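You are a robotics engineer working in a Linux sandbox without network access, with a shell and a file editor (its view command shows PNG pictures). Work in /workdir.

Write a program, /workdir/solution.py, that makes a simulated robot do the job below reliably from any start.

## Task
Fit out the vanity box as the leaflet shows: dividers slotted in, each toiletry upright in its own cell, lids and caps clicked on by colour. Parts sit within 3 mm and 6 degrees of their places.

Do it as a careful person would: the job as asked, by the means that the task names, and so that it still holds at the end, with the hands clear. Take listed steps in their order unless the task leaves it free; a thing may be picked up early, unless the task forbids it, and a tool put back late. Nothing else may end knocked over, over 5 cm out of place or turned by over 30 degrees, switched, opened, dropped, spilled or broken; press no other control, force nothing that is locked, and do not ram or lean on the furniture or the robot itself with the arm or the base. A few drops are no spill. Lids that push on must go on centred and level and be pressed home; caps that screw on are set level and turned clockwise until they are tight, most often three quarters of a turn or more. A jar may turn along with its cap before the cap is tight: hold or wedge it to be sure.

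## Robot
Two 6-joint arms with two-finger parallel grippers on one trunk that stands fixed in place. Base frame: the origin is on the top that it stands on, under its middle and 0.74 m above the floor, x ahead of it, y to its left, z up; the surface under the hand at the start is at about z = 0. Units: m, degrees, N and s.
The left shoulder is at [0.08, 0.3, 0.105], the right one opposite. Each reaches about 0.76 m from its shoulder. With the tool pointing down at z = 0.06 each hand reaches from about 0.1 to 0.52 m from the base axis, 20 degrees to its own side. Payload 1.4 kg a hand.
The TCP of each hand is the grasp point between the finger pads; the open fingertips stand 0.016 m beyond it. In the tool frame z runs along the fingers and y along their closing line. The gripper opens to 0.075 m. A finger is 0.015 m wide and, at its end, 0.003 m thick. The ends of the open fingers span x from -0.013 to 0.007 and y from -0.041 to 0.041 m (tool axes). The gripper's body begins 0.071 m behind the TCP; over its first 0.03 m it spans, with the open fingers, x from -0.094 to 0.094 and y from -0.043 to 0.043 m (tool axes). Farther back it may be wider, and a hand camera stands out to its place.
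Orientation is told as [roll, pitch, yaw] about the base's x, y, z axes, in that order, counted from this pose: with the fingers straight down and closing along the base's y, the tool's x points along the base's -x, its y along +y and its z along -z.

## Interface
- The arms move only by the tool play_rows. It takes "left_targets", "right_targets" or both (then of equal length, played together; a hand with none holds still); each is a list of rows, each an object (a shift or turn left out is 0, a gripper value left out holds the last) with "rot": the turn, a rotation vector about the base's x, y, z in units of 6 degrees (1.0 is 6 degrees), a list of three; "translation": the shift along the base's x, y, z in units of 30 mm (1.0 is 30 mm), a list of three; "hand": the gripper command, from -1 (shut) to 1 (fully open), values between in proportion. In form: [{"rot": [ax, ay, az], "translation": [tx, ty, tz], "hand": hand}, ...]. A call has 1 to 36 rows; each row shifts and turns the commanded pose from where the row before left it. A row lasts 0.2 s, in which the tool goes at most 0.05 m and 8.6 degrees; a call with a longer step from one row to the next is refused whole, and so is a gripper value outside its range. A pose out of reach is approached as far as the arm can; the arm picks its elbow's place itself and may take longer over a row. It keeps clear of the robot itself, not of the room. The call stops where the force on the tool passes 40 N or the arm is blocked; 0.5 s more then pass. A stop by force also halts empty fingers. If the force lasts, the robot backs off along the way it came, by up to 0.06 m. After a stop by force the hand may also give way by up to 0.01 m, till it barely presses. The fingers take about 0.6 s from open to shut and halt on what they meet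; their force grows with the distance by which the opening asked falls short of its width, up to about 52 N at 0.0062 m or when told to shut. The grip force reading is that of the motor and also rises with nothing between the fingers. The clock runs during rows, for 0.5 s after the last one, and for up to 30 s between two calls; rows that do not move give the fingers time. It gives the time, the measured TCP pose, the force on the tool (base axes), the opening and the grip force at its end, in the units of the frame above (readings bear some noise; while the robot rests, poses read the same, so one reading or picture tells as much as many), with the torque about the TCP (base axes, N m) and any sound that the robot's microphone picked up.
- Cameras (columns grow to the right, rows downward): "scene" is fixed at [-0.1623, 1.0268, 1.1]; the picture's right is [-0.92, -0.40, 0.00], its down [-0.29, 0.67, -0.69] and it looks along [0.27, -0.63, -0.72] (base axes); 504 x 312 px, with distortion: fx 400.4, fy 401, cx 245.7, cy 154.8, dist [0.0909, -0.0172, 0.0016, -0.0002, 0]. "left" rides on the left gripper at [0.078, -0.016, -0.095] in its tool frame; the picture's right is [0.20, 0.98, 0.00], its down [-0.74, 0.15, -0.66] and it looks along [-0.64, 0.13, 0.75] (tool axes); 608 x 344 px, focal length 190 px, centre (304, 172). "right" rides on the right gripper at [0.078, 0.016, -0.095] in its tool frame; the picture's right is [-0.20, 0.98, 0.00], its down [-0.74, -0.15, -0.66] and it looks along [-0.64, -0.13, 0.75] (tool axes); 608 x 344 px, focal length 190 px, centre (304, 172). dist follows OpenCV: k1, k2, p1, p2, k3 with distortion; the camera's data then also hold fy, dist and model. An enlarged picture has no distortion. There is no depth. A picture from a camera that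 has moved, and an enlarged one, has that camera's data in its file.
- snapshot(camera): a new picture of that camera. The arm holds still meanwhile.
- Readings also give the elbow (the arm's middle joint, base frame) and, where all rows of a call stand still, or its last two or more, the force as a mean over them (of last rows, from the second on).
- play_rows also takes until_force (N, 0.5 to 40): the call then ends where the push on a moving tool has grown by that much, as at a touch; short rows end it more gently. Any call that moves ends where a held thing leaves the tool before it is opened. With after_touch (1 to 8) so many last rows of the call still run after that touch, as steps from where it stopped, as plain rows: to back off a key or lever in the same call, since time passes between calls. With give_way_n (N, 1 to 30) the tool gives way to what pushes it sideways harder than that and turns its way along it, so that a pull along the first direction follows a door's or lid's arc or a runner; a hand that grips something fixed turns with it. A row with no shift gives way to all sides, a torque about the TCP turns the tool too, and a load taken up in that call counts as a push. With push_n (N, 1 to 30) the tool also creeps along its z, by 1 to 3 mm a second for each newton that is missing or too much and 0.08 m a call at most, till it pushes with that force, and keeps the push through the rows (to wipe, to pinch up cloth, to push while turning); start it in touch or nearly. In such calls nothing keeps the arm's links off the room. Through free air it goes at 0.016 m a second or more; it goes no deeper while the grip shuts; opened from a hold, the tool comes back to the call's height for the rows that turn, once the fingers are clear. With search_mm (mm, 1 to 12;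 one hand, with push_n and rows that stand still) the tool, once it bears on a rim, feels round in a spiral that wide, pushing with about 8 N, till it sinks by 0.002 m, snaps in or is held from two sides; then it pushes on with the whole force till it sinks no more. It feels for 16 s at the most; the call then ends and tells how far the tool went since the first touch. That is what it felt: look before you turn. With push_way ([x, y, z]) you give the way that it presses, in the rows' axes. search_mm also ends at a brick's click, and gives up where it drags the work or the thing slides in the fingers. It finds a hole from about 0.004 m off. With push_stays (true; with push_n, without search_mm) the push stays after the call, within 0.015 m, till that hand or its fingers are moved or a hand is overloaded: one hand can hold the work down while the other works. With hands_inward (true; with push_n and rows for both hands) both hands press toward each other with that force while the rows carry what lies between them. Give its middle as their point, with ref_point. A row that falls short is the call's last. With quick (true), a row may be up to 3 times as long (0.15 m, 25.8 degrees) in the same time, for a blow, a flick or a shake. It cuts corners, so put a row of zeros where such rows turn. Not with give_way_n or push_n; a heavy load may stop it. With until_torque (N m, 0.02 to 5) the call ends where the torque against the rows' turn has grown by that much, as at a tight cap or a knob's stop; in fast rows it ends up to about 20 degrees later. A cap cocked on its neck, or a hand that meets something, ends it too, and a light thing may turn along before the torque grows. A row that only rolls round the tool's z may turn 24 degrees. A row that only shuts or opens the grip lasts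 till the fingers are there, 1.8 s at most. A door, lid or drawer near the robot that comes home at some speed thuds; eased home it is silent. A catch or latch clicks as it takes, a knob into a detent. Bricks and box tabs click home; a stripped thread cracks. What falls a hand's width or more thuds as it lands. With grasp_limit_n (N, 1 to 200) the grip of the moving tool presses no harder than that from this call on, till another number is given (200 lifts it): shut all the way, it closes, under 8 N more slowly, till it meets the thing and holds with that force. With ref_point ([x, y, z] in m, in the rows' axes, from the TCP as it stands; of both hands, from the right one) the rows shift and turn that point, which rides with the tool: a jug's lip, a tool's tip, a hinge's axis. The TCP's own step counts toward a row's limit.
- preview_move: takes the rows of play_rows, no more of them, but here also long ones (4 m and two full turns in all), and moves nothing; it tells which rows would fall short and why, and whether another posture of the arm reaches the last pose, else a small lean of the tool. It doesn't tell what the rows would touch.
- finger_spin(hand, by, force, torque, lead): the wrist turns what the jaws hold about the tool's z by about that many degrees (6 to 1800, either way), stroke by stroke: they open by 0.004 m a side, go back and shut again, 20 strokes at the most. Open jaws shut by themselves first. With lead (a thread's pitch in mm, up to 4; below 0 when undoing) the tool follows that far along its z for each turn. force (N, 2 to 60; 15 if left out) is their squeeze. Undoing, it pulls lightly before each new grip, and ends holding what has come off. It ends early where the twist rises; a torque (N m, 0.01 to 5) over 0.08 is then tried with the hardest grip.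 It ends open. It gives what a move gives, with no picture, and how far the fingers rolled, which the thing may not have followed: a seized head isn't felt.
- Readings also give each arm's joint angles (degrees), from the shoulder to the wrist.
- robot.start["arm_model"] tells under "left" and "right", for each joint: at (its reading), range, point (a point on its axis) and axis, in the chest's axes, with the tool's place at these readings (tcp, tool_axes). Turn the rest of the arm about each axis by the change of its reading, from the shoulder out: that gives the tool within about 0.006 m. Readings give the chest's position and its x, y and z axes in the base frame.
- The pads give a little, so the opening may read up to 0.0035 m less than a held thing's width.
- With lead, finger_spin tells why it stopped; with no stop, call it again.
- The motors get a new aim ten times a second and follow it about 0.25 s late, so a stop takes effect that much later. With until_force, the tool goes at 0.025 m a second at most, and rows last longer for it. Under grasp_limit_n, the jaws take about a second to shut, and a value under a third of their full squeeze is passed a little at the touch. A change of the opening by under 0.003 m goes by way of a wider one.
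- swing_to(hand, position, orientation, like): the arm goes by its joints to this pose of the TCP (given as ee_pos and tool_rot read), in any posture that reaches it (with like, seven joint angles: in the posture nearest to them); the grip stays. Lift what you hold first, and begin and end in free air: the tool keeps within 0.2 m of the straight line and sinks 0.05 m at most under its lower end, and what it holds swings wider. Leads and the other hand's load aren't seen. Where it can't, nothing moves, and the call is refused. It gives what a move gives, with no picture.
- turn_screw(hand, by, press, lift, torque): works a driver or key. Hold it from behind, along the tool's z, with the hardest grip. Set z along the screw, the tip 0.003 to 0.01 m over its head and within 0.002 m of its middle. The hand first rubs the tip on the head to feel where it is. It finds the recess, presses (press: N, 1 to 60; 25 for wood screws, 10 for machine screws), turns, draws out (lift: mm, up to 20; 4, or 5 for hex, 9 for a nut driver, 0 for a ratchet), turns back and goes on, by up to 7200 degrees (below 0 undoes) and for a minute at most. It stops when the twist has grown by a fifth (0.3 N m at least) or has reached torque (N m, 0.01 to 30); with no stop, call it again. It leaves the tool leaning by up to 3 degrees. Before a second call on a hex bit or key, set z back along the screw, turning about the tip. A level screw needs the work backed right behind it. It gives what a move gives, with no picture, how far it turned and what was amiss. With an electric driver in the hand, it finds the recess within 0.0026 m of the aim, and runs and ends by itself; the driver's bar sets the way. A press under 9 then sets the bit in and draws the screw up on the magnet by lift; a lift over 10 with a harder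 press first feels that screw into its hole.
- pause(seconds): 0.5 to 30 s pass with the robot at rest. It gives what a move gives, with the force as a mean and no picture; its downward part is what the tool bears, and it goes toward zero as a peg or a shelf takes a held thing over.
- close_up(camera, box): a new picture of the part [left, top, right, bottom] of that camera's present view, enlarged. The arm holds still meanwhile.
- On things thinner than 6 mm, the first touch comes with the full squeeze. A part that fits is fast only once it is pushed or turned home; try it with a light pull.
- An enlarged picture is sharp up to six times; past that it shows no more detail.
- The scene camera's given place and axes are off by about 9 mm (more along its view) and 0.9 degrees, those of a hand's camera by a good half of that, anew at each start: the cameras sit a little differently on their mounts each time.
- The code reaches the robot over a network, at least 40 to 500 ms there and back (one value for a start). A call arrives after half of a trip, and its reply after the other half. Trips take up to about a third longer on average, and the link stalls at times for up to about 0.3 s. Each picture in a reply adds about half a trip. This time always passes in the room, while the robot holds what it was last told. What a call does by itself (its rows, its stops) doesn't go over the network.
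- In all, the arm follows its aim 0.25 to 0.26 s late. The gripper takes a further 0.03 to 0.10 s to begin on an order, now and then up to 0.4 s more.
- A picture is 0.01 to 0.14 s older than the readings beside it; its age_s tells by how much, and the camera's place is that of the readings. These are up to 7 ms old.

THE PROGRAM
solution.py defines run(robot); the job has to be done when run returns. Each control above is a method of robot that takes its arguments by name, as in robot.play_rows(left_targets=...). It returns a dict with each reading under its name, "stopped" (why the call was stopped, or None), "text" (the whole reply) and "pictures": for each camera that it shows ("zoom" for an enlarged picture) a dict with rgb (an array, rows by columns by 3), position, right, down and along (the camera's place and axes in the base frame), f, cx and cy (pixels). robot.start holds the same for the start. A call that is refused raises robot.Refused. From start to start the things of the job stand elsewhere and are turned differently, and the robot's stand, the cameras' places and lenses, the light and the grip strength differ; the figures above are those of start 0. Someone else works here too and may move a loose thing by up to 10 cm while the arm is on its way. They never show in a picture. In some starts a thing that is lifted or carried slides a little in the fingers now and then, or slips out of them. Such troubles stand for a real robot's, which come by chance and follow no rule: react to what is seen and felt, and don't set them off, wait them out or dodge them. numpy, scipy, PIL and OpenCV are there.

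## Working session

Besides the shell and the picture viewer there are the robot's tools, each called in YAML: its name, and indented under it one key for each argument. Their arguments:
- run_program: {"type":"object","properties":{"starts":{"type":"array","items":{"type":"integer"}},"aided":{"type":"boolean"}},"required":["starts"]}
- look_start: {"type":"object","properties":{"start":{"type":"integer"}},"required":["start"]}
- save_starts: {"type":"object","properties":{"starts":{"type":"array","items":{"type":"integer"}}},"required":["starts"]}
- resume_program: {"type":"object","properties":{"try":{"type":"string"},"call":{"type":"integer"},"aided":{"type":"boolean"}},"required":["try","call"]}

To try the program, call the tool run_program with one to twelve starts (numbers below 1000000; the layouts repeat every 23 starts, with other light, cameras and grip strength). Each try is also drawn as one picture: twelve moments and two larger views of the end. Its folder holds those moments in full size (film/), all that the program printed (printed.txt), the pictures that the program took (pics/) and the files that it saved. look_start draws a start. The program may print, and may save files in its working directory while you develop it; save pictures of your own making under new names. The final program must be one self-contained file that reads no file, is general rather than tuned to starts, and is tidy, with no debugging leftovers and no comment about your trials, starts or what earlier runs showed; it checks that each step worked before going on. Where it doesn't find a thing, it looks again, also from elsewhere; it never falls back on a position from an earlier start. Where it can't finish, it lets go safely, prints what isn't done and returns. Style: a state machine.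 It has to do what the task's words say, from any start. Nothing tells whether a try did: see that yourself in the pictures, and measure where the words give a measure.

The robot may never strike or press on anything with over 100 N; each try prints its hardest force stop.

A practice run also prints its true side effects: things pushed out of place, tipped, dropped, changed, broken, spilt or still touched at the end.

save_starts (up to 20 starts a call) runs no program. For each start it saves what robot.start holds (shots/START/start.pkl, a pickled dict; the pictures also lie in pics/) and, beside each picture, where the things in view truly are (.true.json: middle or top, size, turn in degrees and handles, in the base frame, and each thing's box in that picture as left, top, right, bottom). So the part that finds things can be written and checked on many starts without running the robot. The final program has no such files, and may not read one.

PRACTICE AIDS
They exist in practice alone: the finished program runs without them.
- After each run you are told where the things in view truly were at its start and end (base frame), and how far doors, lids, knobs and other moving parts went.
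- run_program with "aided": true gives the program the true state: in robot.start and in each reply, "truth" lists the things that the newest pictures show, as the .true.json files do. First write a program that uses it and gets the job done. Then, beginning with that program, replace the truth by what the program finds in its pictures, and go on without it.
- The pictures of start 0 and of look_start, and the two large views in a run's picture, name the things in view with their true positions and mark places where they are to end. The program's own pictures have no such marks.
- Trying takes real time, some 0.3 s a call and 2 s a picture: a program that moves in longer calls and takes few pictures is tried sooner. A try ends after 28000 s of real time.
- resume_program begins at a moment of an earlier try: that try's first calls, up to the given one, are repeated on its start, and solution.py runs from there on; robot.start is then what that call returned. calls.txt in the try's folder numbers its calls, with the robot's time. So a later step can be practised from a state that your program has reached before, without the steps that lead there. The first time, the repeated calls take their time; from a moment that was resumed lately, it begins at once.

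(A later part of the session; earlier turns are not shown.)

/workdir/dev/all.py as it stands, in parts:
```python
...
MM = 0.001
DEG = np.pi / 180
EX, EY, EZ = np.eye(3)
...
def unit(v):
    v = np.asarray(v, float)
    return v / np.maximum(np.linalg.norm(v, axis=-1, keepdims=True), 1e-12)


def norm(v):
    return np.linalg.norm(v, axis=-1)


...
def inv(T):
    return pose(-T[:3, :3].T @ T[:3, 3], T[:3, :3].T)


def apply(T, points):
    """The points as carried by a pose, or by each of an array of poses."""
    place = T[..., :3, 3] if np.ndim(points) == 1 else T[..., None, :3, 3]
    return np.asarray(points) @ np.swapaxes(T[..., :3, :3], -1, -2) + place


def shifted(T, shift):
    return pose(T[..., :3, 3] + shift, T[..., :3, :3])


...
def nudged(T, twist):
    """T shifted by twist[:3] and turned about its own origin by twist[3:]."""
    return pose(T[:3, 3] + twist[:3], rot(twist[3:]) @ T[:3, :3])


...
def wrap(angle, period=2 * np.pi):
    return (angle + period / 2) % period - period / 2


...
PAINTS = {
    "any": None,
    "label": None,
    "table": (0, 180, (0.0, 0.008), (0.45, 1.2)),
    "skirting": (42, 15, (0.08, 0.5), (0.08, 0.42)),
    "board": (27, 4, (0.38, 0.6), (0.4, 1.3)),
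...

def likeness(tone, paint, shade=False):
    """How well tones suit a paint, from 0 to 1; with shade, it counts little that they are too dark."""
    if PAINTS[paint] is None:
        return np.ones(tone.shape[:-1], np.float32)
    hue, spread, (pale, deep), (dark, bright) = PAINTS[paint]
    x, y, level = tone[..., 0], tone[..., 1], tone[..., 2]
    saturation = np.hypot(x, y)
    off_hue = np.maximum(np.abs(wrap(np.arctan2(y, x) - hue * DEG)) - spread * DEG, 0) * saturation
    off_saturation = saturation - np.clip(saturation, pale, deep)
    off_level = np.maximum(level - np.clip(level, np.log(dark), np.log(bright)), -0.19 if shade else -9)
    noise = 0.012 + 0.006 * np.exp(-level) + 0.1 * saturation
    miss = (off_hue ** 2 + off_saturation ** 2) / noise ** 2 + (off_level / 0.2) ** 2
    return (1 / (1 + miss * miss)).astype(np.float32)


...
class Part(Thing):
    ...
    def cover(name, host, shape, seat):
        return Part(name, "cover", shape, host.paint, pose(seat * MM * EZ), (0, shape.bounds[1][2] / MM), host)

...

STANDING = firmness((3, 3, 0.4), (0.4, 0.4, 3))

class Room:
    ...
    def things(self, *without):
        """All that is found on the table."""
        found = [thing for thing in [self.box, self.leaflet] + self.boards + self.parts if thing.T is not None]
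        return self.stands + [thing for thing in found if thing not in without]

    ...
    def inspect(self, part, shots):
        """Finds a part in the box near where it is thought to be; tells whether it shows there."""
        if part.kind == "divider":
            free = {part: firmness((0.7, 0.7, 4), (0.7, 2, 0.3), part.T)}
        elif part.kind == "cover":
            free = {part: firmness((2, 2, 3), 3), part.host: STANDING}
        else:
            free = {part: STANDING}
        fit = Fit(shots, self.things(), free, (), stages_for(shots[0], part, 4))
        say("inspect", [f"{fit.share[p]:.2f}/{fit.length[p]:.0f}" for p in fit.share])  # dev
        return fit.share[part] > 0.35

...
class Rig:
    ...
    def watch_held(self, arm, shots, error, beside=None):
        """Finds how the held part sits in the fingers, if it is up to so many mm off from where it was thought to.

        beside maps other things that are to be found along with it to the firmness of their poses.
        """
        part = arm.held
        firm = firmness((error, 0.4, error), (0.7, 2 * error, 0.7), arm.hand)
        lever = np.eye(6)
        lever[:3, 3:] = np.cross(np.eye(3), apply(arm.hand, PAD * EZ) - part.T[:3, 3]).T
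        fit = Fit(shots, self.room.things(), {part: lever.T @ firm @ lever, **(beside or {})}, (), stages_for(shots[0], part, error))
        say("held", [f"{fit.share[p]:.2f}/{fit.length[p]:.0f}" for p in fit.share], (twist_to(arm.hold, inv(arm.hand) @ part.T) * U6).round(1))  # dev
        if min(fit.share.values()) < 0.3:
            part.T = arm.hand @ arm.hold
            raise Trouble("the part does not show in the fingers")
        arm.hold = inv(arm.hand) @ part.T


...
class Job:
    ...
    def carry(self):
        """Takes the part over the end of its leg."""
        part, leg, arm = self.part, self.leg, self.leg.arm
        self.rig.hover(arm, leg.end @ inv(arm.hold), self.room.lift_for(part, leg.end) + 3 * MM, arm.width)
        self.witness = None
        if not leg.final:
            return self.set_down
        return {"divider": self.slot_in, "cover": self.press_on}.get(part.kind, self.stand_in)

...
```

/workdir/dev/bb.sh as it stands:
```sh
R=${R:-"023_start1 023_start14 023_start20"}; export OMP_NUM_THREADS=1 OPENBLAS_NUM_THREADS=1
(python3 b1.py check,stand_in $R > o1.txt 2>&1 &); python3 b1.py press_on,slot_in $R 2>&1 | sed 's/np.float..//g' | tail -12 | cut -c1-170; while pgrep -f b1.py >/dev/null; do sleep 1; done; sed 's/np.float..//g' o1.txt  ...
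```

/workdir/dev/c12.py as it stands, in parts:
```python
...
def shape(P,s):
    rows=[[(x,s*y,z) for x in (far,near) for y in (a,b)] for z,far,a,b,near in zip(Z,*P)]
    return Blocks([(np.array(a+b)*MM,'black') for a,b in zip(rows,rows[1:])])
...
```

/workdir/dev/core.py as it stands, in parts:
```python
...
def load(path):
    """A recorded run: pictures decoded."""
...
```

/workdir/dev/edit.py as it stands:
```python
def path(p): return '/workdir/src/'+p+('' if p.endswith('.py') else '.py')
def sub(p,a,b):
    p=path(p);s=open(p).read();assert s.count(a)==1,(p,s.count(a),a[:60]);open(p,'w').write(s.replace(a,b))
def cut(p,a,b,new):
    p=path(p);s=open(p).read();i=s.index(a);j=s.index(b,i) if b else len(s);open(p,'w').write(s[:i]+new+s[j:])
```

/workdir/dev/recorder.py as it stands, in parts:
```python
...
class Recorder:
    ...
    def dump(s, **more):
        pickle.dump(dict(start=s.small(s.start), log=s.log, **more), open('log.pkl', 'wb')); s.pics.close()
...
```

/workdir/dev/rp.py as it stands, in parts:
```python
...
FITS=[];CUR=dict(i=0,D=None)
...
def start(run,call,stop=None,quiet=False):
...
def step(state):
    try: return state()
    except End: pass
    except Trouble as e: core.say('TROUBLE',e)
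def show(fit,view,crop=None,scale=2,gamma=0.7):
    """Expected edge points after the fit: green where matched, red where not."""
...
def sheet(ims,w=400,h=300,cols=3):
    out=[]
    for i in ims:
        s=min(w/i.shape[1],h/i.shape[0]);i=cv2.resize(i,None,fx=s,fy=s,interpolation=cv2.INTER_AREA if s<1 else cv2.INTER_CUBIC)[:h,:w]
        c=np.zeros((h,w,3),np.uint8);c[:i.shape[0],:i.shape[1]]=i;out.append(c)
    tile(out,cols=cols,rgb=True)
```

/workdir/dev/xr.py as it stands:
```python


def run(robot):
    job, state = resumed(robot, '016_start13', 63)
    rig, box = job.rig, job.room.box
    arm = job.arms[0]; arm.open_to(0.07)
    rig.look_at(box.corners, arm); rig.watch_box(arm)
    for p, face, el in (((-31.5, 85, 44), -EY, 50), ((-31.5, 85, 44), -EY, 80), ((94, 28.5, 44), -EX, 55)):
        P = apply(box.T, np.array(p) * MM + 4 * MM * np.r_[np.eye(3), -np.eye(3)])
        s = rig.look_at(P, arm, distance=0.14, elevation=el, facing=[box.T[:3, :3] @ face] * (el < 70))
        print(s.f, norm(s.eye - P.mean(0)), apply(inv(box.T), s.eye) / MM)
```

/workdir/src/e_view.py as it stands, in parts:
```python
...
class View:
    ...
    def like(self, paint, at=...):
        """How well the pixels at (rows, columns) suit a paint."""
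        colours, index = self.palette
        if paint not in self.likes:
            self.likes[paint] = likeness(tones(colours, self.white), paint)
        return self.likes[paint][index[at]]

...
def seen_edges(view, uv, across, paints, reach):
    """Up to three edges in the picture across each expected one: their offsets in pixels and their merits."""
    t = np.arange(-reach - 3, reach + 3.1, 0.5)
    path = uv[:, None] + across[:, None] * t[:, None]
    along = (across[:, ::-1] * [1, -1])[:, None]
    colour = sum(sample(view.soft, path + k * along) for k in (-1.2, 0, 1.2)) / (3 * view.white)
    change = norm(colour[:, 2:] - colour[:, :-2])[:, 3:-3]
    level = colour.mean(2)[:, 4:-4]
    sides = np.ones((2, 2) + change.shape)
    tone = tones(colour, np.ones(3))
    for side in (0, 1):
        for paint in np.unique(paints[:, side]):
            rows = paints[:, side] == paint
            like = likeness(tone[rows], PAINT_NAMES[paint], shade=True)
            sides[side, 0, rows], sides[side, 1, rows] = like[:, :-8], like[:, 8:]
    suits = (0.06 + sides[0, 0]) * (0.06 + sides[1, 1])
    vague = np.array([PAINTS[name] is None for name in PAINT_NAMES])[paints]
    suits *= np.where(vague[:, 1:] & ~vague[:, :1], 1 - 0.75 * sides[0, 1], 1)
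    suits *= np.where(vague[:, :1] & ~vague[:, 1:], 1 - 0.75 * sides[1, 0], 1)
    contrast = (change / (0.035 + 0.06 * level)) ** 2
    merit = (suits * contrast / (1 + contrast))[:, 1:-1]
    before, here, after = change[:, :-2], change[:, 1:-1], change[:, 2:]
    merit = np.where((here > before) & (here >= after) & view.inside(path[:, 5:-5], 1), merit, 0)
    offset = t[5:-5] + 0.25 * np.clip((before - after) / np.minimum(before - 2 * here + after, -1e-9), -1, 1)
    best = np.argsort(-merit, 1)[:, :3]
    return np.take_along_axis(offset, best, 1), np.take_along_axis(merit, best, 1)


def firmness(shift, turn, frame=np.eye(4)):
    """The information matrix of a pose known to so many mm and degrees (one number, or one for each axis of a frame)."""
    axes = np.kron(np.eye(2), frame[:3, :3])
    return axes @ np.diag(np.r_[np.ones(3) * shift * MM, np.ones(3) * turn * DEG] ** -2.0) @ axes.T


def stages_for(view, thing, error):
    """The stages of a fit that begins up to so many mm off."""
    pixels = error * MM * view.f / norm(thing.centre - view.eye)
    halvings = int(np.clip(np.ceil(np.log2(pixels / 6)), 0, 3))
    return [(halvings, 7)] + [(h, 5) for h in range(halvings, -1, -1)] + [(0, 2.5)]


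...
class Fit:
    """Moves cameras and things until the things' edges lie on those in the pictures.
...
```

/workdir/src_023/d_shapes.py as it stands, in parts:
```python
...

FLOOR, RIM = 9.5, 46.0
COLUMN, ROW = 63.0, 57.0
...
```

```bash
cd /workdir/dev; sed -i 's/^FLOOR, RIM = 9.5, 46.0/FLOOR, RIM = 10.0, 46.0/' ../src/d_shapes.py; rm -f a.png; cat > r1.py <<'EOF'
from rp import *
# r1.py RUN/CALL[:k,k] ... : fits of states that move a part
ims=[]
for a in sys.argv[1:]:
    run,a=a.split('/');c,*ks=a.replace(':',',').split(',');job,state=start(run,int(c));step(state)
    F=[f for f in FITS if not f.marks]
    ims+=[show(F[k],v,12,3) for k in (map(int,ks) if ks else range(len(F))) for v in F[k].views]
sheet(ims,420,330)
EOF
python3 r1.py 023_start20/460:1 023_start1/405:1 023_start14/894:1 2>&1 | grep -v regis| cut -c1-150
```

```text
[467] held ['0.31/648', '0.44/1592'] [ 0.9 -0.9 -1.  -0.6  1.6  0.2]
[467] host [-0.8  0.4 -0.3  0.2 -0.2  0. ]
[470] line up 16 [ 0.1 -0.2 -0.1 -0.2 -0.7 -0.1]
[474] held ['0.22/620', '0.46/1362'] [-0.1  0.  -0.3  0.3 -0.1 -0.1]
[474] TROUBLE the part does not show in the fingers
[411] held ['0.52/1364'] [-0.1  0.5  0.9 -0.4  0.3  0.1]
[418] line up 39 [ -0.6  -0.7 -34.9   0.1   0.1   0.2]
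[422] held ['0.33/1025'] [ 1.   0.1  0.  -0.1  1.  -0. ]
[433] line up 4 [-0.3  0.4  0.6  0.5  1.   0.2]
[433] on floor [-0.3  0.4  4.1  0.5  1.   0.2]
[900] held ['0.54/1400'] [ 3.8 -0.5 -2.1  0.4  2.   0.8]
[907] line up 39 [ -1.3   0.9 -33.2   0.    0.3   0. ]
[911] held ['0.30/470'] [-0.8 -0.   2.3 -0.5 -2.8  0.3]
[911] TROUBLE the part does not show in the fingers
```

View /workdir/dev/a.png

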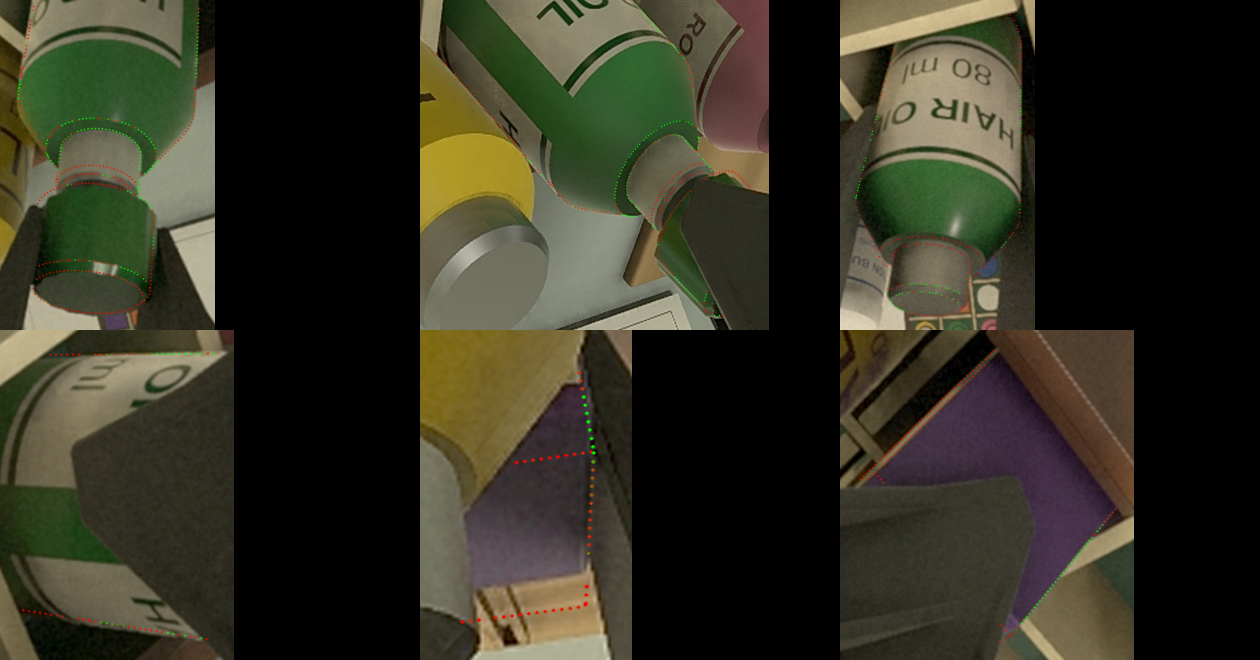

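```bash
cd /workdir/dev; cat > b2.py <<'EOF'
from rp import *
import rp,core,time,collections,copy
# robustness of fits to their start: b2.py half variant...
half=int(sys.argv[1]);cases=[]
for run in os.environ.get('R','023_start1 023_start14 023_start20').split():
    D=load(run);rp._cache={run:D}
    for n,c in enumerate(sorted(D['states'])):
        S=pickle.loads(D['states'][c])
        if S['state'] not in('check','stand_in','press_on','set_down') or n%2!=half and 0: continue
        if S['part']<4 or hash(c)%2!=half: continue
        job,state=start(run,c,quiet=True);part=job.part
        if part.T is None: continue
        step(state);F=[f for f in FITS if not f.marks and part in f.share]
        for k,f in enumerate(F[:1+(S['state']=='press_on')]):
            f.shapes={m:m.shape for m in f.world}
            if f.share[part]>0.2: cases.append((run[9:],c,S['state'],part,f))
Fit.__init__=rp._init
src=open('/workdir/src/e_view.py').read()+open('/workdir/src/b_paints.py').read()
def run_variant(name):
    V=VARIANTS[name];s=src
    for a,b in V.get('sub',()): assert a in s,a;s=s.replace(a,b)
    g=dict(vars(core));exec(s,g);rng=np.random.default_rng(0);out=[]
    for run,c,st,part,f in cases:
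        if part.cover and part.cover.T is None or part.host and st=='check' and part.T is None: pass
        res=[]
        for k in range(4):
            for m,T in f.after.items(): m.T=T
            for m,T in f.before.items(): m.T=T
            e=np.linalg.cholesky(np.linalg.inv(f.free[part]))@rng.normal(size=6)*(0.45 if k else 0)
            part.T=nudged(f.after[part],e) if k else f.before[part]
            free=dict(f.free)
            if V.get('cam'): free.update({v:firmness(*V['cam']) for v in f.views})
            fit=g['Fit'](f.views,f.world,free,(),f.stages);res.append((part.T,fit.share[part]))
        Ts=np.array([r[0] for r in res]);P=apply(Ts,np.array([0*EZ,part.size*EZ]))/MM;d=norm(P[:,None]-P[None]).max(-1);mid=d.sum(1).argmin()
        for m,T in f.after.items(): m.T=T
        part.T=shifted(Ts[mid],unit(np.cross(EZ,f.views[0].eye-part.centre))*0.009+0.005*EZ);dec=g['Fit'](f.views,f.world,{part:firmness(.01,.01)},(),((0,2.5),)).share[part]
        out.append((np.mean(np.sort(d[mid])[1:]),res[mid][1],dec,run,c,part.kind))
    return out
exec(open('variants.py').read())
pickle.dump({v:run_variant(v) for v in sys.argv[2:]},open(f'b2_{half}.pkl','wb'))
EOF
cat > b2.sh <<'EOF'
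export OMP_NUM_THREADS=1 OPENBLAS_NUM_THREADS=1
python3 b2.py 0 "$@" 2>&1 | tail -5 & python3 b2.py 1 "$@" 2>&1 | tail -5; wait
python3 - <<'E'
import pickle,numpy as np
A,B=(pickle.load(open(f'b2_{h}.pkl','rb')) for h in(0,1))
for v in A:
    r=A[v]+B[v];a=np.array([x[:3] for x in r])
    print(f'{v:10s} n={len(a)} spread med {np.median(a[:,0]):.2f} mean {a[:,0].mean():.2f} >1mm {np.sum(a[:,0]>1)} share med {np.median(a[:,1]):.2f} p5 {np.percentile(a[:,1],5):.2f} decoy med {np.median(a[:,2]):.2f} p95 {np.percentile(a[:,2],95):.2f}',[(x[3],x[4],x[5][:3],round(float(x[0]),1)) for x in sorted(r,reverse=True)[:4]])
E
EOF
cat > variants.py <<'EOF'
FL=lambda f:("(0.06 + sides[0, 0]) * (0.06 + sides[1, 1])",f"({f} + {1.06-f} * sides[0, 0]) * ({f} + {1.06-f} * sides[1, 1])")
WASH=("    off_saturation = saturation - np.clip(saturation, pale, deep)\n","    off_saturation = saturation - np.clip(saturation, pale, deep)\n    if shade: off_saturation = np.where((saturation > 0.2 * pale) & (saturation < pale), np.maximum(off_saturation, -0.8 * (0.012 + 0.006 * np.exp(-level) + 0.1 * saturation)), off_saturation)\n")
DEEP=("like[:, :-8], like[:, 8:]","np.maximum(like, 0.8 * np.roll(like, 5, 1))[:, :-8], np.maximum(like, 0.8 * np.roll(like, -5, 1))[:, 8:]")
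VARIANTS=dict(base={},floor=dict(sub=[FL(.2)]),wash=dict(sub=[WASH]),deep=dict(sub=[DEEP]),cam=dict(cam=(.35,.05)),all=dict(sub=[FL(.15),WASH],cam=(.35,.05)))
EOF
time bash b2.sh base floor wash
```

```text
base       n=109 spread med 0.05 mean 0.08 >1mm 0 share med 0.57 p5 0.38 decoy med 0.07 p95 0.15 [('20', 970, 'rou', 1.0), ('20', 889, 'car', 0.7), ('20', 460, 'cov', 0.4), ('1', 1121, 'rou', 0.3)]
floor      n=109 spread med 0.04 mean 0.11 >1mm 2 share med 0.68 p5 0.52 decoy med 0.10 p95 0.18 [('20', 833, 'car', 3.9), ('14', 944, 'car', 1.4), ('20', 460, 'cov', 0.7), ('20', 889, 'car', 0.6)]
wash       n=109 spread med 0.04 mean 0.13 >1mm 2 share med 0.64 p5 0.49 decoy med 0.08 p95 0.18 [('20', 833, 'car', 5.9), ('20', 970, 'rou', 1.7), ('20', 889, 'car', 0.6), ('20', 435, 'rou', 0.4)]
real	3m12.054s
user	5m49.376s
sys	0m6.810s
```

```bash
cd /workdir/dev; cat > e5.py <<'EOF'
from edit import *
sub('e_view',"(0.06 + sides[0, 0]) * (0.06 + sides[1, 1])","(0.14 + 0.92 * sides[0, 0]) * (0.14 + 0.92 * sides[1, 1])")
cut('b_paints','def likeness(',None,'''def likeness(tone, paint, dulled=False):
    """How well tones suit a paint, from 0 to 1; where shade or gloss may have dulled it, too dark or too pale counts little."""
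    if PAINTS[paint] is None:
        return np.ones(tone.shape[:-1], np.float32)
    hue, spread, (pale, deep), (dark, bright) = PAINTS[paint]
    x, y, level = tone[..., 0], tone[..., 1], tone[..., 2]
    saturation = np.hypot(x, y)
    noise = 0.012 + 0.006 * np.exp(-level) + 0.1 * saturation
    off_hue = np.maximum(np.abs(wrap(np.arctan2(y, x) - hue * DEG)) - spread * DEG, 0) * saturation / noise
    off_saturation = (saturation - np.clip(saturation, pale, deep)) / noise
    off_level = (level - np.clip(level, np.log(dark), np.log(bright))) / 0.2
    if dulled:
        off_saturation = np.where(saturation > 0.2 * pale, np.maximum(off_saturation, -0.9), off_saturation)
        off_level = np.maximum(off_level, -0.9)
    miss = off_hue ** 2 + off_saturation ** 2 + off_level ** 2
    return (1 / (1 + miss * miss)).astype(np.float32)


''')
sub('e_view','shade=True','dulled=True')
sub('m_rig','''{part: lever.T @ firm @ lever, **(beside or {})}, (), stages_for(shots[0], part, error))''','''{part: lever.T @ firm @ lever, **(beside or {}), **dict.fromkeys(shots[1:], REGISTERED)}, (), stages_for(shots[0], part, error))''')
sub('k_room','''STANDING = firmness((3, 3, 0.4), (0.4, 0.4, 3))''','''STANDING, REGISTERED = firmness((3, 3, 0.4), (0.4, 0.4, 3)), firmness(0.35, 0.05)''')
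sub('k_room','''        fit = Fit(shots, self.things(), free, (), stages_for(shots[0], part, 4))''','''        fit = Fit(shots, self.things(), {**free, **dict.fromkeys(shots, REGISTERED)}, (), stages_for(shots[0], part, 4))''')
EOF
python3 e5.py; rm -f a.png; python3 r1.py 023_start20/460:1 023_start20/1209:0,2  023_start1/493:0 023_start1/514:0 2>&1 | grep -v regis| cut -c1-150; grep "== press_on" ../runs/023_start1/say.txt
```

```text
[467] held ['0.75/660', '0.53/1590'] [-0.4  0.1 -0.9 -0.  -0.3  0. ]
[467] host [-0.7  0.5 -0.2  0.4 -0.1  0. ]
[470] line up 16 [ 1.3 -0.4  0.3 -2.3 -1.4 -0.2]
[474] held ['0.66/625', '0.58/1372'] [ 0.2 -0.  -0.  -0.   0.4  0. ]
[474] host [-0.9  0.6 -0.9  0.2 -0.   0. ]
[474] line up 14 [ 1.6 -0.4  2.5 -1.8 -1.2 -0.3]
[474] seated 0.0 [ 1.2  0.2 16.4 -1.8 -1.2 -0.3] 0
[1209] cold cream lid left final [6.  2.2 1.7] lean 0 [ 0.  0. 18.]
[1215] recognise ['0.90/898/1.01/t1', '0.90/898/1.02/t1', '0.65/1008/1.08/t179', '0.64/1008/1.05/t179', '0.90/900/1.02/t1']
[1215] off plan [-1.6 -0.9  1.6  0.3 -1.   0. ]
[493] hair oil cap right final [4.8 1.1 1.4] lean -8 [ 2.  0. 20.]
[498] recognise ['0.65/538/0.62/t1', '0.43/558/0.44/t179', '0.30/492/0.57/t73', '0.34/450/0.76/t108', '0.39/635/0.54/t179', '0.67/535/0.65/t1']
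[498] off plan [-0.1  3.5  0.1  2.7 -2.1  0. ]
Traceback (most recent call last):
  File "/workdir/dev/r1.py", line 5, in <module>
    run,a=a.split('/');c,*ks=a.replace(':',',').split(',');job,state=start(run,int(c));step(state)
                                                                     ~~~~~^^^^^^^^^^^^
  File "/workdir/dev/rp.py", line 47, in start
    return restore(Rob(),pickle.loads(D['states'][call]))
                                      ~~~~~~~~~~~^^^^^^
KeyError: 514
[509] == press_on t=618
[559] == press_on t=668
[572] == press_on t=680
[632] == press_on t=780
[666] == press_on t=812
[725] == press_on t=874
[739] == press_on t=894
[1153] == press_on t=1475
[1205] == press_on t=1540
[1219] == press_on t=1555
```

View /workdir/dev/a.png

```text
The path /workdir/dev/a.png does not exist. Please provide a valid path.
```

```bash
cd /workdir && ls && wc -l src/*.py && ls dev && cat build.sh res.sh && cat dev/xa.py
```

```text
build.sh
dev
pics
res.sh
runs
shots
solution.py
src
src_023
start0
   116 src/a_geometry.py
    57 src/b_paints.py
   196 src/c_solids.py
   181 src/d_shapes.py
   236 src/e_view.py
    99 src/f_kinematics.py
   340 src/g_arm.py
   111 src/h_search.py
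   201 src/i_paths.py
    91 src/j_calibration.py
   273 src/k_room.py
   152 src/l_grasps.py
   159 src/m_rig.py
   413 src/n_job.py
  2625 total
all.py
b.png
b1.py
b2.py
b2.sh
b2_0.pkl
b2_1.pkl
bb.sh
boxfits.pkl
c1.py
c10.py
c11.py
c12.py
c13.py
c14.py
c15.py
c16.py
c17.py
c18.py
c19.py
c2.py
c20.py
c21.py
c22.py
c23.py
c24.py
c25.py
c26.py
c27.py
c28.py
c29.py
c3.py
c30.py
c31.py
c4.py
c5.py
c6.py
c7.py
c8.py
c9.py
core.py
data.py
e1.py
e2.py
e3.py
e4.py
e5.py
edit.py
g1.py
hooks.py
itemfits.pkl
j1.py
j2.py
j3.py
j4.py
j5.py
j6.py
j7.py
j8.py
kin.py
log.pkl
mock.py
mos0.png
mos1.png
mos10.png
mos11.png
mos12.png
mos13.png
mos14.png
mos15.png
mos16.png
mos17.png
mos18.png
mos19.png
mos2.png
mos20.png
mos21.png
mos22.png
mos3.png
mos4.png
mos5.png
mos6.png
mos7.png
mos8.png
mos9.png
mv.py
o1.txt
o2.txt
p1.py
p2.py
p3.py
plot.py
q1.py
r1.py
r2.py
recorder.py
room0.pkl
room1.pkl
room10.pkl
room11.pkl
room12.pkl
room13.pkl
room14.pkl
room15.pkl
room16.pkl
room17.pkl
room18.pkl
room19.pkl
room2.pkl
room20.pkl
room21.pkl
room22.pkl
room3.pkl
room4.pkl
room5.pkl
room6.pkl
room7.pkl
room8.pkl
room9.pkl
rp.py
sc0.png
sc1.png
sc2.png
sc3.png
sc4.png
t1.py
t2.py
t3.py
t4.py
tab.py
tile.py
v1.py
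v2.py
variants.py
x1.py
x2.py
x3.py
x4.py
x5.py
x6.py
x7.py
x8.py
x9.py
xa.py
xb.py
xr.py
#!/bin/bash
# build.sh -> final solution.py ;  build.sh dev [extra.py ...] -> development build with hooks and the recorder
cd /workdir; if [ $# = 0 ]; then cat src/*.py | grep -v '  # dev$' > solution.py; else shift; cat src/*.py dev/hooks.py "$@" dev/recorder.py > solution.py; fi
python3 -c "import ast;ast.parse(open('/workdir/solution.py').read())"
#!/bin/bash
# res.sh FOLDER CALL [stop after part index] -> dev build that resumes there
cat > /workdir/dev/xr.py <<EOT


def run(robot):
    job, state = resumed(robot, '$1', $2)
    for p in job.room.parts[${3:-99}:]: p.attempts = 99
    job.run(state)
EOT
/workdir/build.sh dev /workdir/dev/xr.py
ATTEMPTS = 3
```

```bash
cd /workdir && cat src/n_job.py
```

```text
# ---------------------------------------------------------------- the job, as a state machine

ATTEMPTS, TROUBLES = 8, 30
DEPTH = (RIM - FLOOR) * MM


class Job:
    """Each state is a method that does one step, checks it, and returns the next state."""

    def __init__(self, robot):
        self.rng, self.refusal = np.random.default_rng(0), robot.Refused
        self.room = Room(self.rng)
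        self.rig = Rig(Link(robot), self.room, self.rng)
        self.arms, self.calibration = self.rig.arms, Calibration(self.rig.arms, self.room)
        self.shots, self.part, self.leg, self.witness, self.clicked = [], None, None, None, False
        self.surveys, self.troubles, self.interrupted = 0, 0, None

    def run(self, state):
        while state:
            try:
                checkpoint(self, state)  # dev
                state = state()
            except (Trouble, self.refusal) as trouble:
                print(f"{state.__name__}, {self.part.name if self.part else 'the table'}: {trouble}")
                say("TROUBLE", trouble)  # dev
                self.troubles += 1
                self.room.box_lost |= isinstance(trouble, BoxLost)
                self.interrupted = self.interrupted if state == self.recover else state
                state = self.recover if self.troubles < TROUBLES + 8 else self.give_up

    # -- getting to know the arms and the table

    def wake(self):
        for arm in self.arms:
            arm.swing_up()
            self.rig.park(arm)
        return self.calibrate

    def calibrate(self):
        """Each arm looks at the box from several postures, which tells its errors."""
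        box = self.room.box
        middle = np.array([(0.33 + x, 0.03 + y, 0) for x in (-0.12, 0.12) for y in (-0.25, 0, 0.25)])
        rim = np.array([(x, y, RIM * MM) for x in (-0.1, 0, 0.1) for y in (-0.09, 0, 0.09)])
        for arm in self.arms:
            shots, been = [], []
            while len(self.calibration.sightings[arm]) < 6:
                if len(shots) == 14:
                    raise Trouble("the box does not show")
                points = middle if box.T is None else apply(box.T, rim)
                shots.append(self.rig.face(points, arm, distance=0.27 if shots else 0.38, unlike=been).look())
                been.append(arm.posture)
                arm.white = table_colour(shots)
                shots[-1].balance(arm.white)
                self.calibration.add_fingers(shots[-1])
                self.calibration.add_box(shots[-1])
            self.shots += shots
            self.rig.park(arm)
        self.room.bound(self.room.back, min(self.room.right, box.T[1, 3] - 0.52))
        return self.survey

    def table_cells(self):
        y = self.room.box.T[1, 3]
        return np.array([(x, y + aside, 0.02) for x in np.arange(0, 0.7, 0.035) for aside in np.arange(-0.6, 0.62, 0.035)
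                         if x < 0.5 or abs(aside) > 0.18])

    def survey(self):
        """Looks over the table, again and from elsewhere for as long as something is missing."""
        room, cells = self.room, self.table_cells()
        need = np.ones(len(cells)) if not self.surveys else self.rng.uniform(0.5, 1, len(cells))
        for arm in self.arms:
            for shot in self.rig.scan(arm, cells, need, 4 if self.surveys else 6):
                self.calibration.add_box(shot)
                self.shots.append(shot)
            self.rig.park(arm)
        self.surveys += 1
        for shot in self.shots:
            shot.place()
            shot.balance(shot.arm.white)
        if room.leaflet.T is None:
            room.top = table_top((-0.2, -1.1), (1.0, 1.1))
            room.find_walls(self.shots)
            room.find_leaflet(self.shots)
        if any(board.T is None for board in room.boards):
            room.find_boards(self.shots)
        if any(thing.T is None for thing in [room.leaflet] + room.boards):
            if self.surveys > 4:
                raise Trouble("the leaflet or a board does not show")
            return self.survey
        room.find_dividers(self.shots)
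        for part in sorted(room.parts, key=lambda part: (part.kind == "cover", part.paint == "white", -part.reach)):
            if part.T is None:
                room.find_part(part, self.shots, *room.table)
        say("survey", [p.name for p in room.parts if p.T is None])  # dev
        if any(part.T is None for part in room.parts) and self.surveys < 4:
            return self.survey
        room.unsure = False
        return self.orient

    def orient(self):
        """Tells the box's front from its back."""
        for k in range(4):
            if self.room.find_front(self.shots):
                self.shots = []
                return self.choose
            T = self.room.box.T @ flat_pose(0, 0, k * np.pi)
            wall = apply(T, np.array([(x, -96, z) for x in (-60, 0, 60) for z in (12, 40)]) * MM)
            if T[0, 1] > -0.5:
                self.shots.append(self.rig.face(wall, elevation=40, facing=[-T[:3, 1]]).look(wall))
        raise Trouble("the box's front does not show")

    # -- one part after the other

    def choose(self):
        """The first part in the leaflet's order that is not in its place."""
        self.part = self.leg = None
        for part in self.room.parts:
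            if not part.placed and self.worth_trying(part) and (not part.host or part.host.placed):
                self.part = part
                part.attempts += 1
                return self.seek if part.T is None or part.lost else self.approach
        return self.finish

    def worth_trying(self, part):
        return part.attempts < ATTEMPTS and self.troubles < TROUBLES

    def approach(self):
        """Plans a carry, goes over the part and looks whether it lies as the plan takes it to."""
        part, room = self.part, self.room
        for _ in range(3):
            leg = self.leg = plan_leg(part, room, self.arms)
            hand = leg.start @ leg.grip
            say(part.name, leg.arm.side, "final" * leg.final, np.round(leg.note, 1), "lean", round(np.arctan2(leg.grip[0, 2] + leg.grip[1, 2], -leg.grip[2, 2]) / DEG), (leg.grip[:3, 3] / MM).round())  # dev
            self.rig.hover(leg.arm, hand, max(0.045, part.corners[:, 2].max() - hand[2, 3] + 0.035), WIDEST)
            self.seen = room.recognise(part, leg.arm.look(around(part, 12 * MM)))
            if self.seen is None:
                return self.seek
            part.T = self.seen = nearest_turn(part, self.seen, leg.start)
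            room.ground(part)
            say("off plan", (twist_to(leg.start, self.seen) * U6).round(1))  # dev
            if norm(part.centre - part.at(leg.start).centre) < 8 * MM and norm(twist_to(leg.start, part.T)[3:]) < 6 * DEG:
                return self.grasp
        raise Trouble("its pose is unclear")

    def grasp(self):
        """Brings the fingers round the part, shuts them and lifts it."""
        part, leg, arm = self.part, self.leg, self.leg.arm
        hand = self.seen @ leg.grip
        opening = self.rig.opening_for(arm, part.T @ leg.grip, leg.width, part, part.host, part.cover)
        arm.open_to(opening)
        if opening - leg.width < 11 * MM:
            entry = part.at(self.seen).corners[:, 2].max() - hand[2, 3] + 0.02
            self.rig.descend(arm, hand, entry)
            arm.settle(shifted(hand, entry * way_out(hand)), TIPS, 1.2 * MM, 3)
        if self.rig.descend(arm, hand, 3 * MM) > 6 * MM:
            raise Trouble("the fingers do not get round it")
        arm.settle(hand, TIPS, (0.7 if part.kind == "cover" else 1.0 if part.kind == "divider" else 1.5) * MM, 4)
        say("grasp miss", (twist_to(hand, arm.hand) * U6).round(1), "opening", round(opening / MM))  # dev
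        if norm((arm.hand - hand)[:3, 3]) > 5 * MM:
            raise Trouble("the fingers do not get round it")
        arm.open_to(0, grasp_limit_n=25 if part.kind == "carton" else 200)
        say("width", round((arm.width - leg.width) / MM, 1))  # dev
        if not -4.5 * MM < arm.width - leg.width < 3 * MM or arm.width < MM:
            raise Trouble("the grip is amiss")
        arm.held, arm.hold = part, centred(inv(leg.grip), inv(arm.hand) @ self.seen)
        self.rig.withdraw(arm, self.room.lift_for(part, part.T))
        return self.carry

    def carry(self):
        """Takes the part over the end of its leg."""
        part, leg, arm = self.part, self.leg, self.leg.arm
        self.rig.hover(arm, leg.end @ inv(arm.hold), self.room.lift_for(part, leg.end) + 3 * MM, arm.width)
        self.witness = None
        if not leg.final:
            return self.set_down
        return {"divider": self.slot_in, "cover": self.press_on}.get(part.kind, self.stand_in)

    def set_down(self):
        """Leaves the part on the table, to be taken anew."""
        part, arm = self.part, self.leg.arm
        self.rig.watch_held(arm, [arm.look(around(part, 8 * MM))], 6)
        hand = self.leg.end @ inv(arm.hold)
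        self.rig.descend(arm, hand, 8 * MM)
        for depth in np.arange(-4, 13, 3) * MM:
            if self.rig.descend(arm, hand, -depth, False) > 3 * MM:
                break
        say("set down", round(depth / MM), (twist_to(hand, arm.hand) * U6).round(1))  # dev
        self.let_go()
        self.room.ground(part)
        part.attempts -= 0.5
        return self.choose

    def let_go(self):
        part, arm = self.part, self.leg.arm
        arm.relax()
        arm.open_to(self.rig.opening_for(arm, arm.hand, self.leg.width, part, part.host, part.cover))
        arm.held = None
        self.rig.withdraw(arm, max(0.04, part.corners[:, 2].max() - arm.hand[2, 3] + 0.03))

    def target(self):
        """The hand's pose with the held part in its place."""
        return nearest_turn(self.part, self.room.goal(self.part), self.leg.end) @ inv(self.leg.arm.hold)

    def measure(self, error, points=None, beside=None):
        """Finds, with both cameras, how the held part stands to the box, if it has shifted by up to so many mm."""
        arm, points = self.leg.arm, around(self.part, 6 * MM) if points is None else points
        self.rig.watch_box(arm)
        self.rig.watch_held(arm, [arm.look(points)] + self.rig.testimony(self.witness, points), error, beside)

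    def line_up(self, above, points, tolerance):
        """Brings the held part so far above its place, with some of its points true to a tolerance."""
        arm, hand = self.leg.arm, self.target()
        if arm.hand[2, 3] > hand[2, 3] + above + 4 * MM:
            self.rig.descend(arm, hand, above)
        arm.settle(shifted(hand, above * EZ), apply(arm.hold, points), tolerance)
        say("line up", round(above / MM), (twist_to(shifted(hand, above * EZ) @ arm.hold, self.part.T) * U6).round(1))  # dev

    def stand_in(self):
        """Lowers a bottle, tin, tub, carton or pot into its cell."""
        part, arm, rig = self.part, self.leg.arm, self.rig
        axis = np.array([0 * EZ, 0.6 * part.size * EZ]) + 0.02 * np.array([EX, -EX])[:, None] * (not part.round)
        points = np.vstack([part.corners, part.at(self.room.goal(part)).corners + 0.02 * EZ])
        self.witness = rig.call_witness(arm, points, [arm.hand[:3, 1], -arm.hand[:3, 1]], 45)
        self.measure(6)
        self.line_up(DEPTH + 3 * MM, axis.reshape(-1, 3), 1.2 * MM)
        for above in (DEPTH - 12 * MM, 5 * MM):
            if rig.descend(arm, self.target(), above) > 5 * MM:
                raise Trouble("it does not go into its cell")
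        self.measure(1.5)
        self.line_up(3.5 * MM, axis.reshape(-1, 3), 0.7 * MM)
        rig.descend(arm, self.target(), -1.5 * MM, False)
        say("on floor", (twist_to(self.target() @ arm.hold, part.T) * U6).round(1))  # dev
        self.let_go()
        return self.check

    def slot_in(self):
        """Lowers a divider level into its slots, while the other hand's camera watches both its ends."""
        part, arm, rig = self.part, self.leg.arm, self.rig
        ends = np.array([EX, -EX]) * part.size[0] / 2
        points = np.vstack([part.corners, part.at(self.room.goal(part)).corners + DEPTH * EZ])
        self.witness = rig.call_witness(arm, points, [part.T[:3, 1], -part.T[:3, 1]], 40)
        for error, above in ((6, 5 * MM), (1.5, 3 * MM)):
            own = rig.watch_box(arm)
            rig.watch_held(arm, [own] + rig.testimony(self.witness), error)
            self.line_up(DEPTH + above, ends, 0.7 * MM)
        hand = self.target()
        for above in (DEPTH - 10 * MM, 12 * MM, -2 * MM):
            rig.descend(arm, hand, above, above > 0)
            if above < 0:
                arm.press(hand, PAD * EZ, 6)
            rig.watch_held(arm, rig.testimony(self.witness) or [rig.watch_box(arm)], 3)
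            heights = apply(part.T, ends)[:, 2] - self.room.goal(part)[2, 3]
            say("lowered", round(above / MM), (heights / MM).round(1), (twist_to(hand, arm.hand) * U6).round(1))  # dev
            if heights.max() > max(above, 0) + 5 * MM:
                raise Trouble("it sticks in its slots")
        self.let_go()
        return self.check

    def press_on(self):
        """Sets a cap or lid level on its neck and presses until it clicks."""
        part, host, arm, rig = self.part, self.part.host, self.leg.arm, self.rig
        rim = np.r_[np.eye(3)[:2], -np.eye(3)[:2]] * 0.02
        neck = host.size[2] - part.home[2, 3]
        points = np.vstack([around(part, 4 * MM), apply(host.T, host.shape.corners[host.shape.corners[:, 2] > 0.6 * host.size[2]])])
        self.witness = rig.call_witness(arm, points, [arm.hand[:3, 1], -arm.hand[:3, 1]], 35)
        for error, above in ((5, 5 * MM), (1.5, 3 * MM)):
            self.measure(error, points, {host: STANDING})
            say("host", (twist_to(nearest_turn(host, self.room.goal(host), host.T), host.T) * U6).round(1))  # dev
            self.line_up(neck + above, rim, 0.5 * MM)
        hand, clicks = self.target(), rig.link.clicks
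        short = rig.descend(arm, hand, -MM, False)
        say("seated", round(short / MM, 1), (twist_to(hand, arm.hand) * U6).round(1), rig.link.clicks - clicks)  # dev
        self.witness and self.witness.look(points)  # dev
        for force in (5, 10, 16, 23, 30):
            if rig.link.clicks == clicks and arm.hand[2, 3] > hand[2, 3] - 6 * MM:
                arm.press(hand, arm.hold[:3, 3], force)
                say("press", force, (twist_to(hand, arm.hand) * U6).round(1), rig.link.reading[arm.side + "_ft_force"], rig.link.clicks - clicks)  # dev
        self.witness and self.witness.look(points)  # dev
        self.clicked = rig.link.clicks > clicks
        self.let_go()
        return self.check

    def check(self):
        """Looks whether the part is in its place."""
        part, arm, room = self.part, self.leg.arm, self.room
        arm.open_to(min(WIDEST, arm.width + 0.03))
        self.rig.watch_box(arm)
        points = around(part, 6 * MM)
        shots = [arm.look(points)] + self.rig.testimony(self.witness, points)
        released, part.T = part.T, nearest_turn(part, room.goal(part), part.T)
        goal = part.T  # dev
        if room.inspect(part, shots):
            part.placed = room.is_home(part) and (self.clicked or not part.host)
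        else:
            part.T = released
        say("check", part.placed, (twist_to(np.eye(4), inv(nearest_turn(part, room.goal(part), part.T)) @ part.T) * U6).round(1), true_error(self, part))  # dev
        if part.placed and part.kind == "divider":
            part.T = nearest_turn(part, room.goal(part), part.T)
        if part.placed and part.host:
            part.host.wear_cover()
            grips_of.cache_clear()
            part.host.placed = room.is_home(part.host, 2.3 * MM)
        return self.choose

    def seek(self):
        """Looks for a part that is not where it was thought to be: close by at first, then all over the table."""
        part, room = self.part, self.room
        last = None if part.T is None else part.centre[:2]
        part.T, part.lost, room.unsure, shots, been = None, False, True, [], []
        cells = self.table_cells()
        need = np.ones(len(cells))
        for radius in (0.14, 0.22, None, None)[2 * (last is None):]:
            if radius:
                points = np.array([(*(last + radius * np.array(way)), 0.02) for way in itertools.product((-0.7, 0, 0.7), repeat=2)])
                for _ in range(3):
                    shots.append(self.rig.face(points, distance=0.18 + radius, elevation=60, unlike=been).look())
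                    been.append(shots[-1].arm.posture)
                area = np.maximum(last - radius, room.table[0]), np.minimum(last + radius, room.table[1])
            else:
                for arm in self.arms:
                    self.rig.park(self.rig.other(arm))
                    shots += self.rig.scan(arm, cells, need, 5)
                area = room.table
            room.find_part(part, shots, *area, RIM)
            if part.T is not None:
                break
        room.unsure = False
        if part.T is None:
            part.attempts += 2
        return self.choose

    def seek_box(self):
        """Finds the box anew, with the camera of a free hand."""
        room, been = self.room, []
        rim = np.array([(x, y, RIM * MM) for x in (-0.17, 0, 0.17) for y in (-0.17, 0, 0.17)])
        for _ in range(4):
            for arm in self.arms:
                if not arm.held:
                    shot = self.rig.face(apply(room.box.T, rim), arm, distance=0.36, unlike=been).look()
                    been.append(arm.posture)
                    if room.find_box(shot, *(each.held for each in self.arms)):
                        return self.recover
        raise Trouble("the box does not show")

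    def recover(self):
        """After any trouble: backs off with what is still held, or else with open fingers."""
        for arm in self.arms:
            arm.relax()
        if not self.leg:
            return self.choose if self.part else self.interrupted
        part, leg, arm = self.part, self.leg, self.leg.arm
        if arm.held:
            arm.open_to(0)
            if arm.width < max(MM, leg.width - 6 * MM):
                arm.held = None
                part.lost = True
        if self.interrupted != self.seek_box:
            part.shunned.append((arm, (leg.end if arm.held else leg.start) @ leg.grip))
        if arm.held:
            self.rig.back_off(arm, self.room.lift_for(part, part.T))
        elif arm.hand[2, 3] < 0.13:
            arm.open_to(min(WIDEST, max(arm.width, leg.width + 2 * PLAY)))
            self.rig.back_off(arm, 0.05)
        if self.room.box_lost:
            return self.seek_box
        return self.replan if arm.held else self.seek if part.lost else self.choose

    def replan(self):
        """Tries again with the part as it is held, but by way of a new grip if that has failed before."""
        part, arm = self.part, self.leg.arm
        part.attempts += 1
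        self.leg.retries += 1
        if self.leg.retries == 1 or part.kind == "divider" and self.worth_trying(part):
            self.leg.end = nearest_turn(part, self.room.goal(part), self.leg.end) if self.leg.final else self.leg.end
        else:
            self.leg = plan_leg(part, self.room, self.arms)
        return self.carry

    def finish(self):
        for arm in self.arms:
            self.rig.park(arm)
        return self.report

    def give_up(self):
        """Lowers whatever is held until it meets something, and lets it go."""
        for arm in self.arms:
            with suppress(Trouble, self.refusal):
                if arm.held:
                    self.rig.descend(arm, arm.hand, 4 * MM - arm.held.corners[:, 2].min(), False)
            with suppress(Trouble, self.refusal):
                arm.held = None
                arm.relax()
                arm.open_to(WIDEST)
                self.rig.withdraw(arm, 0.08)
        return self.report

    def report(self):
        missing = [part.name for part in self.room.parts if not part.placed]
        print("Not done: " + ", ".join(missing) if missing else "The vanity box is fitted out.")


def centred(planned, found):
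    """How a part sits in the fingers once they have squared it: as planned across the pads, as found along them."""
    twist = twist_to(planned, found)
    pad = apply(inv(planned), PAD * EZ)
    T = turned(planned, twist[4] * EY, PAD * EZ)
    return shifted(T, (apply(found, pad) - PAD * EZ) * [1, 0, 1])


def run(robot):
    job = Job(robot)
    job.run(job.wake)
```

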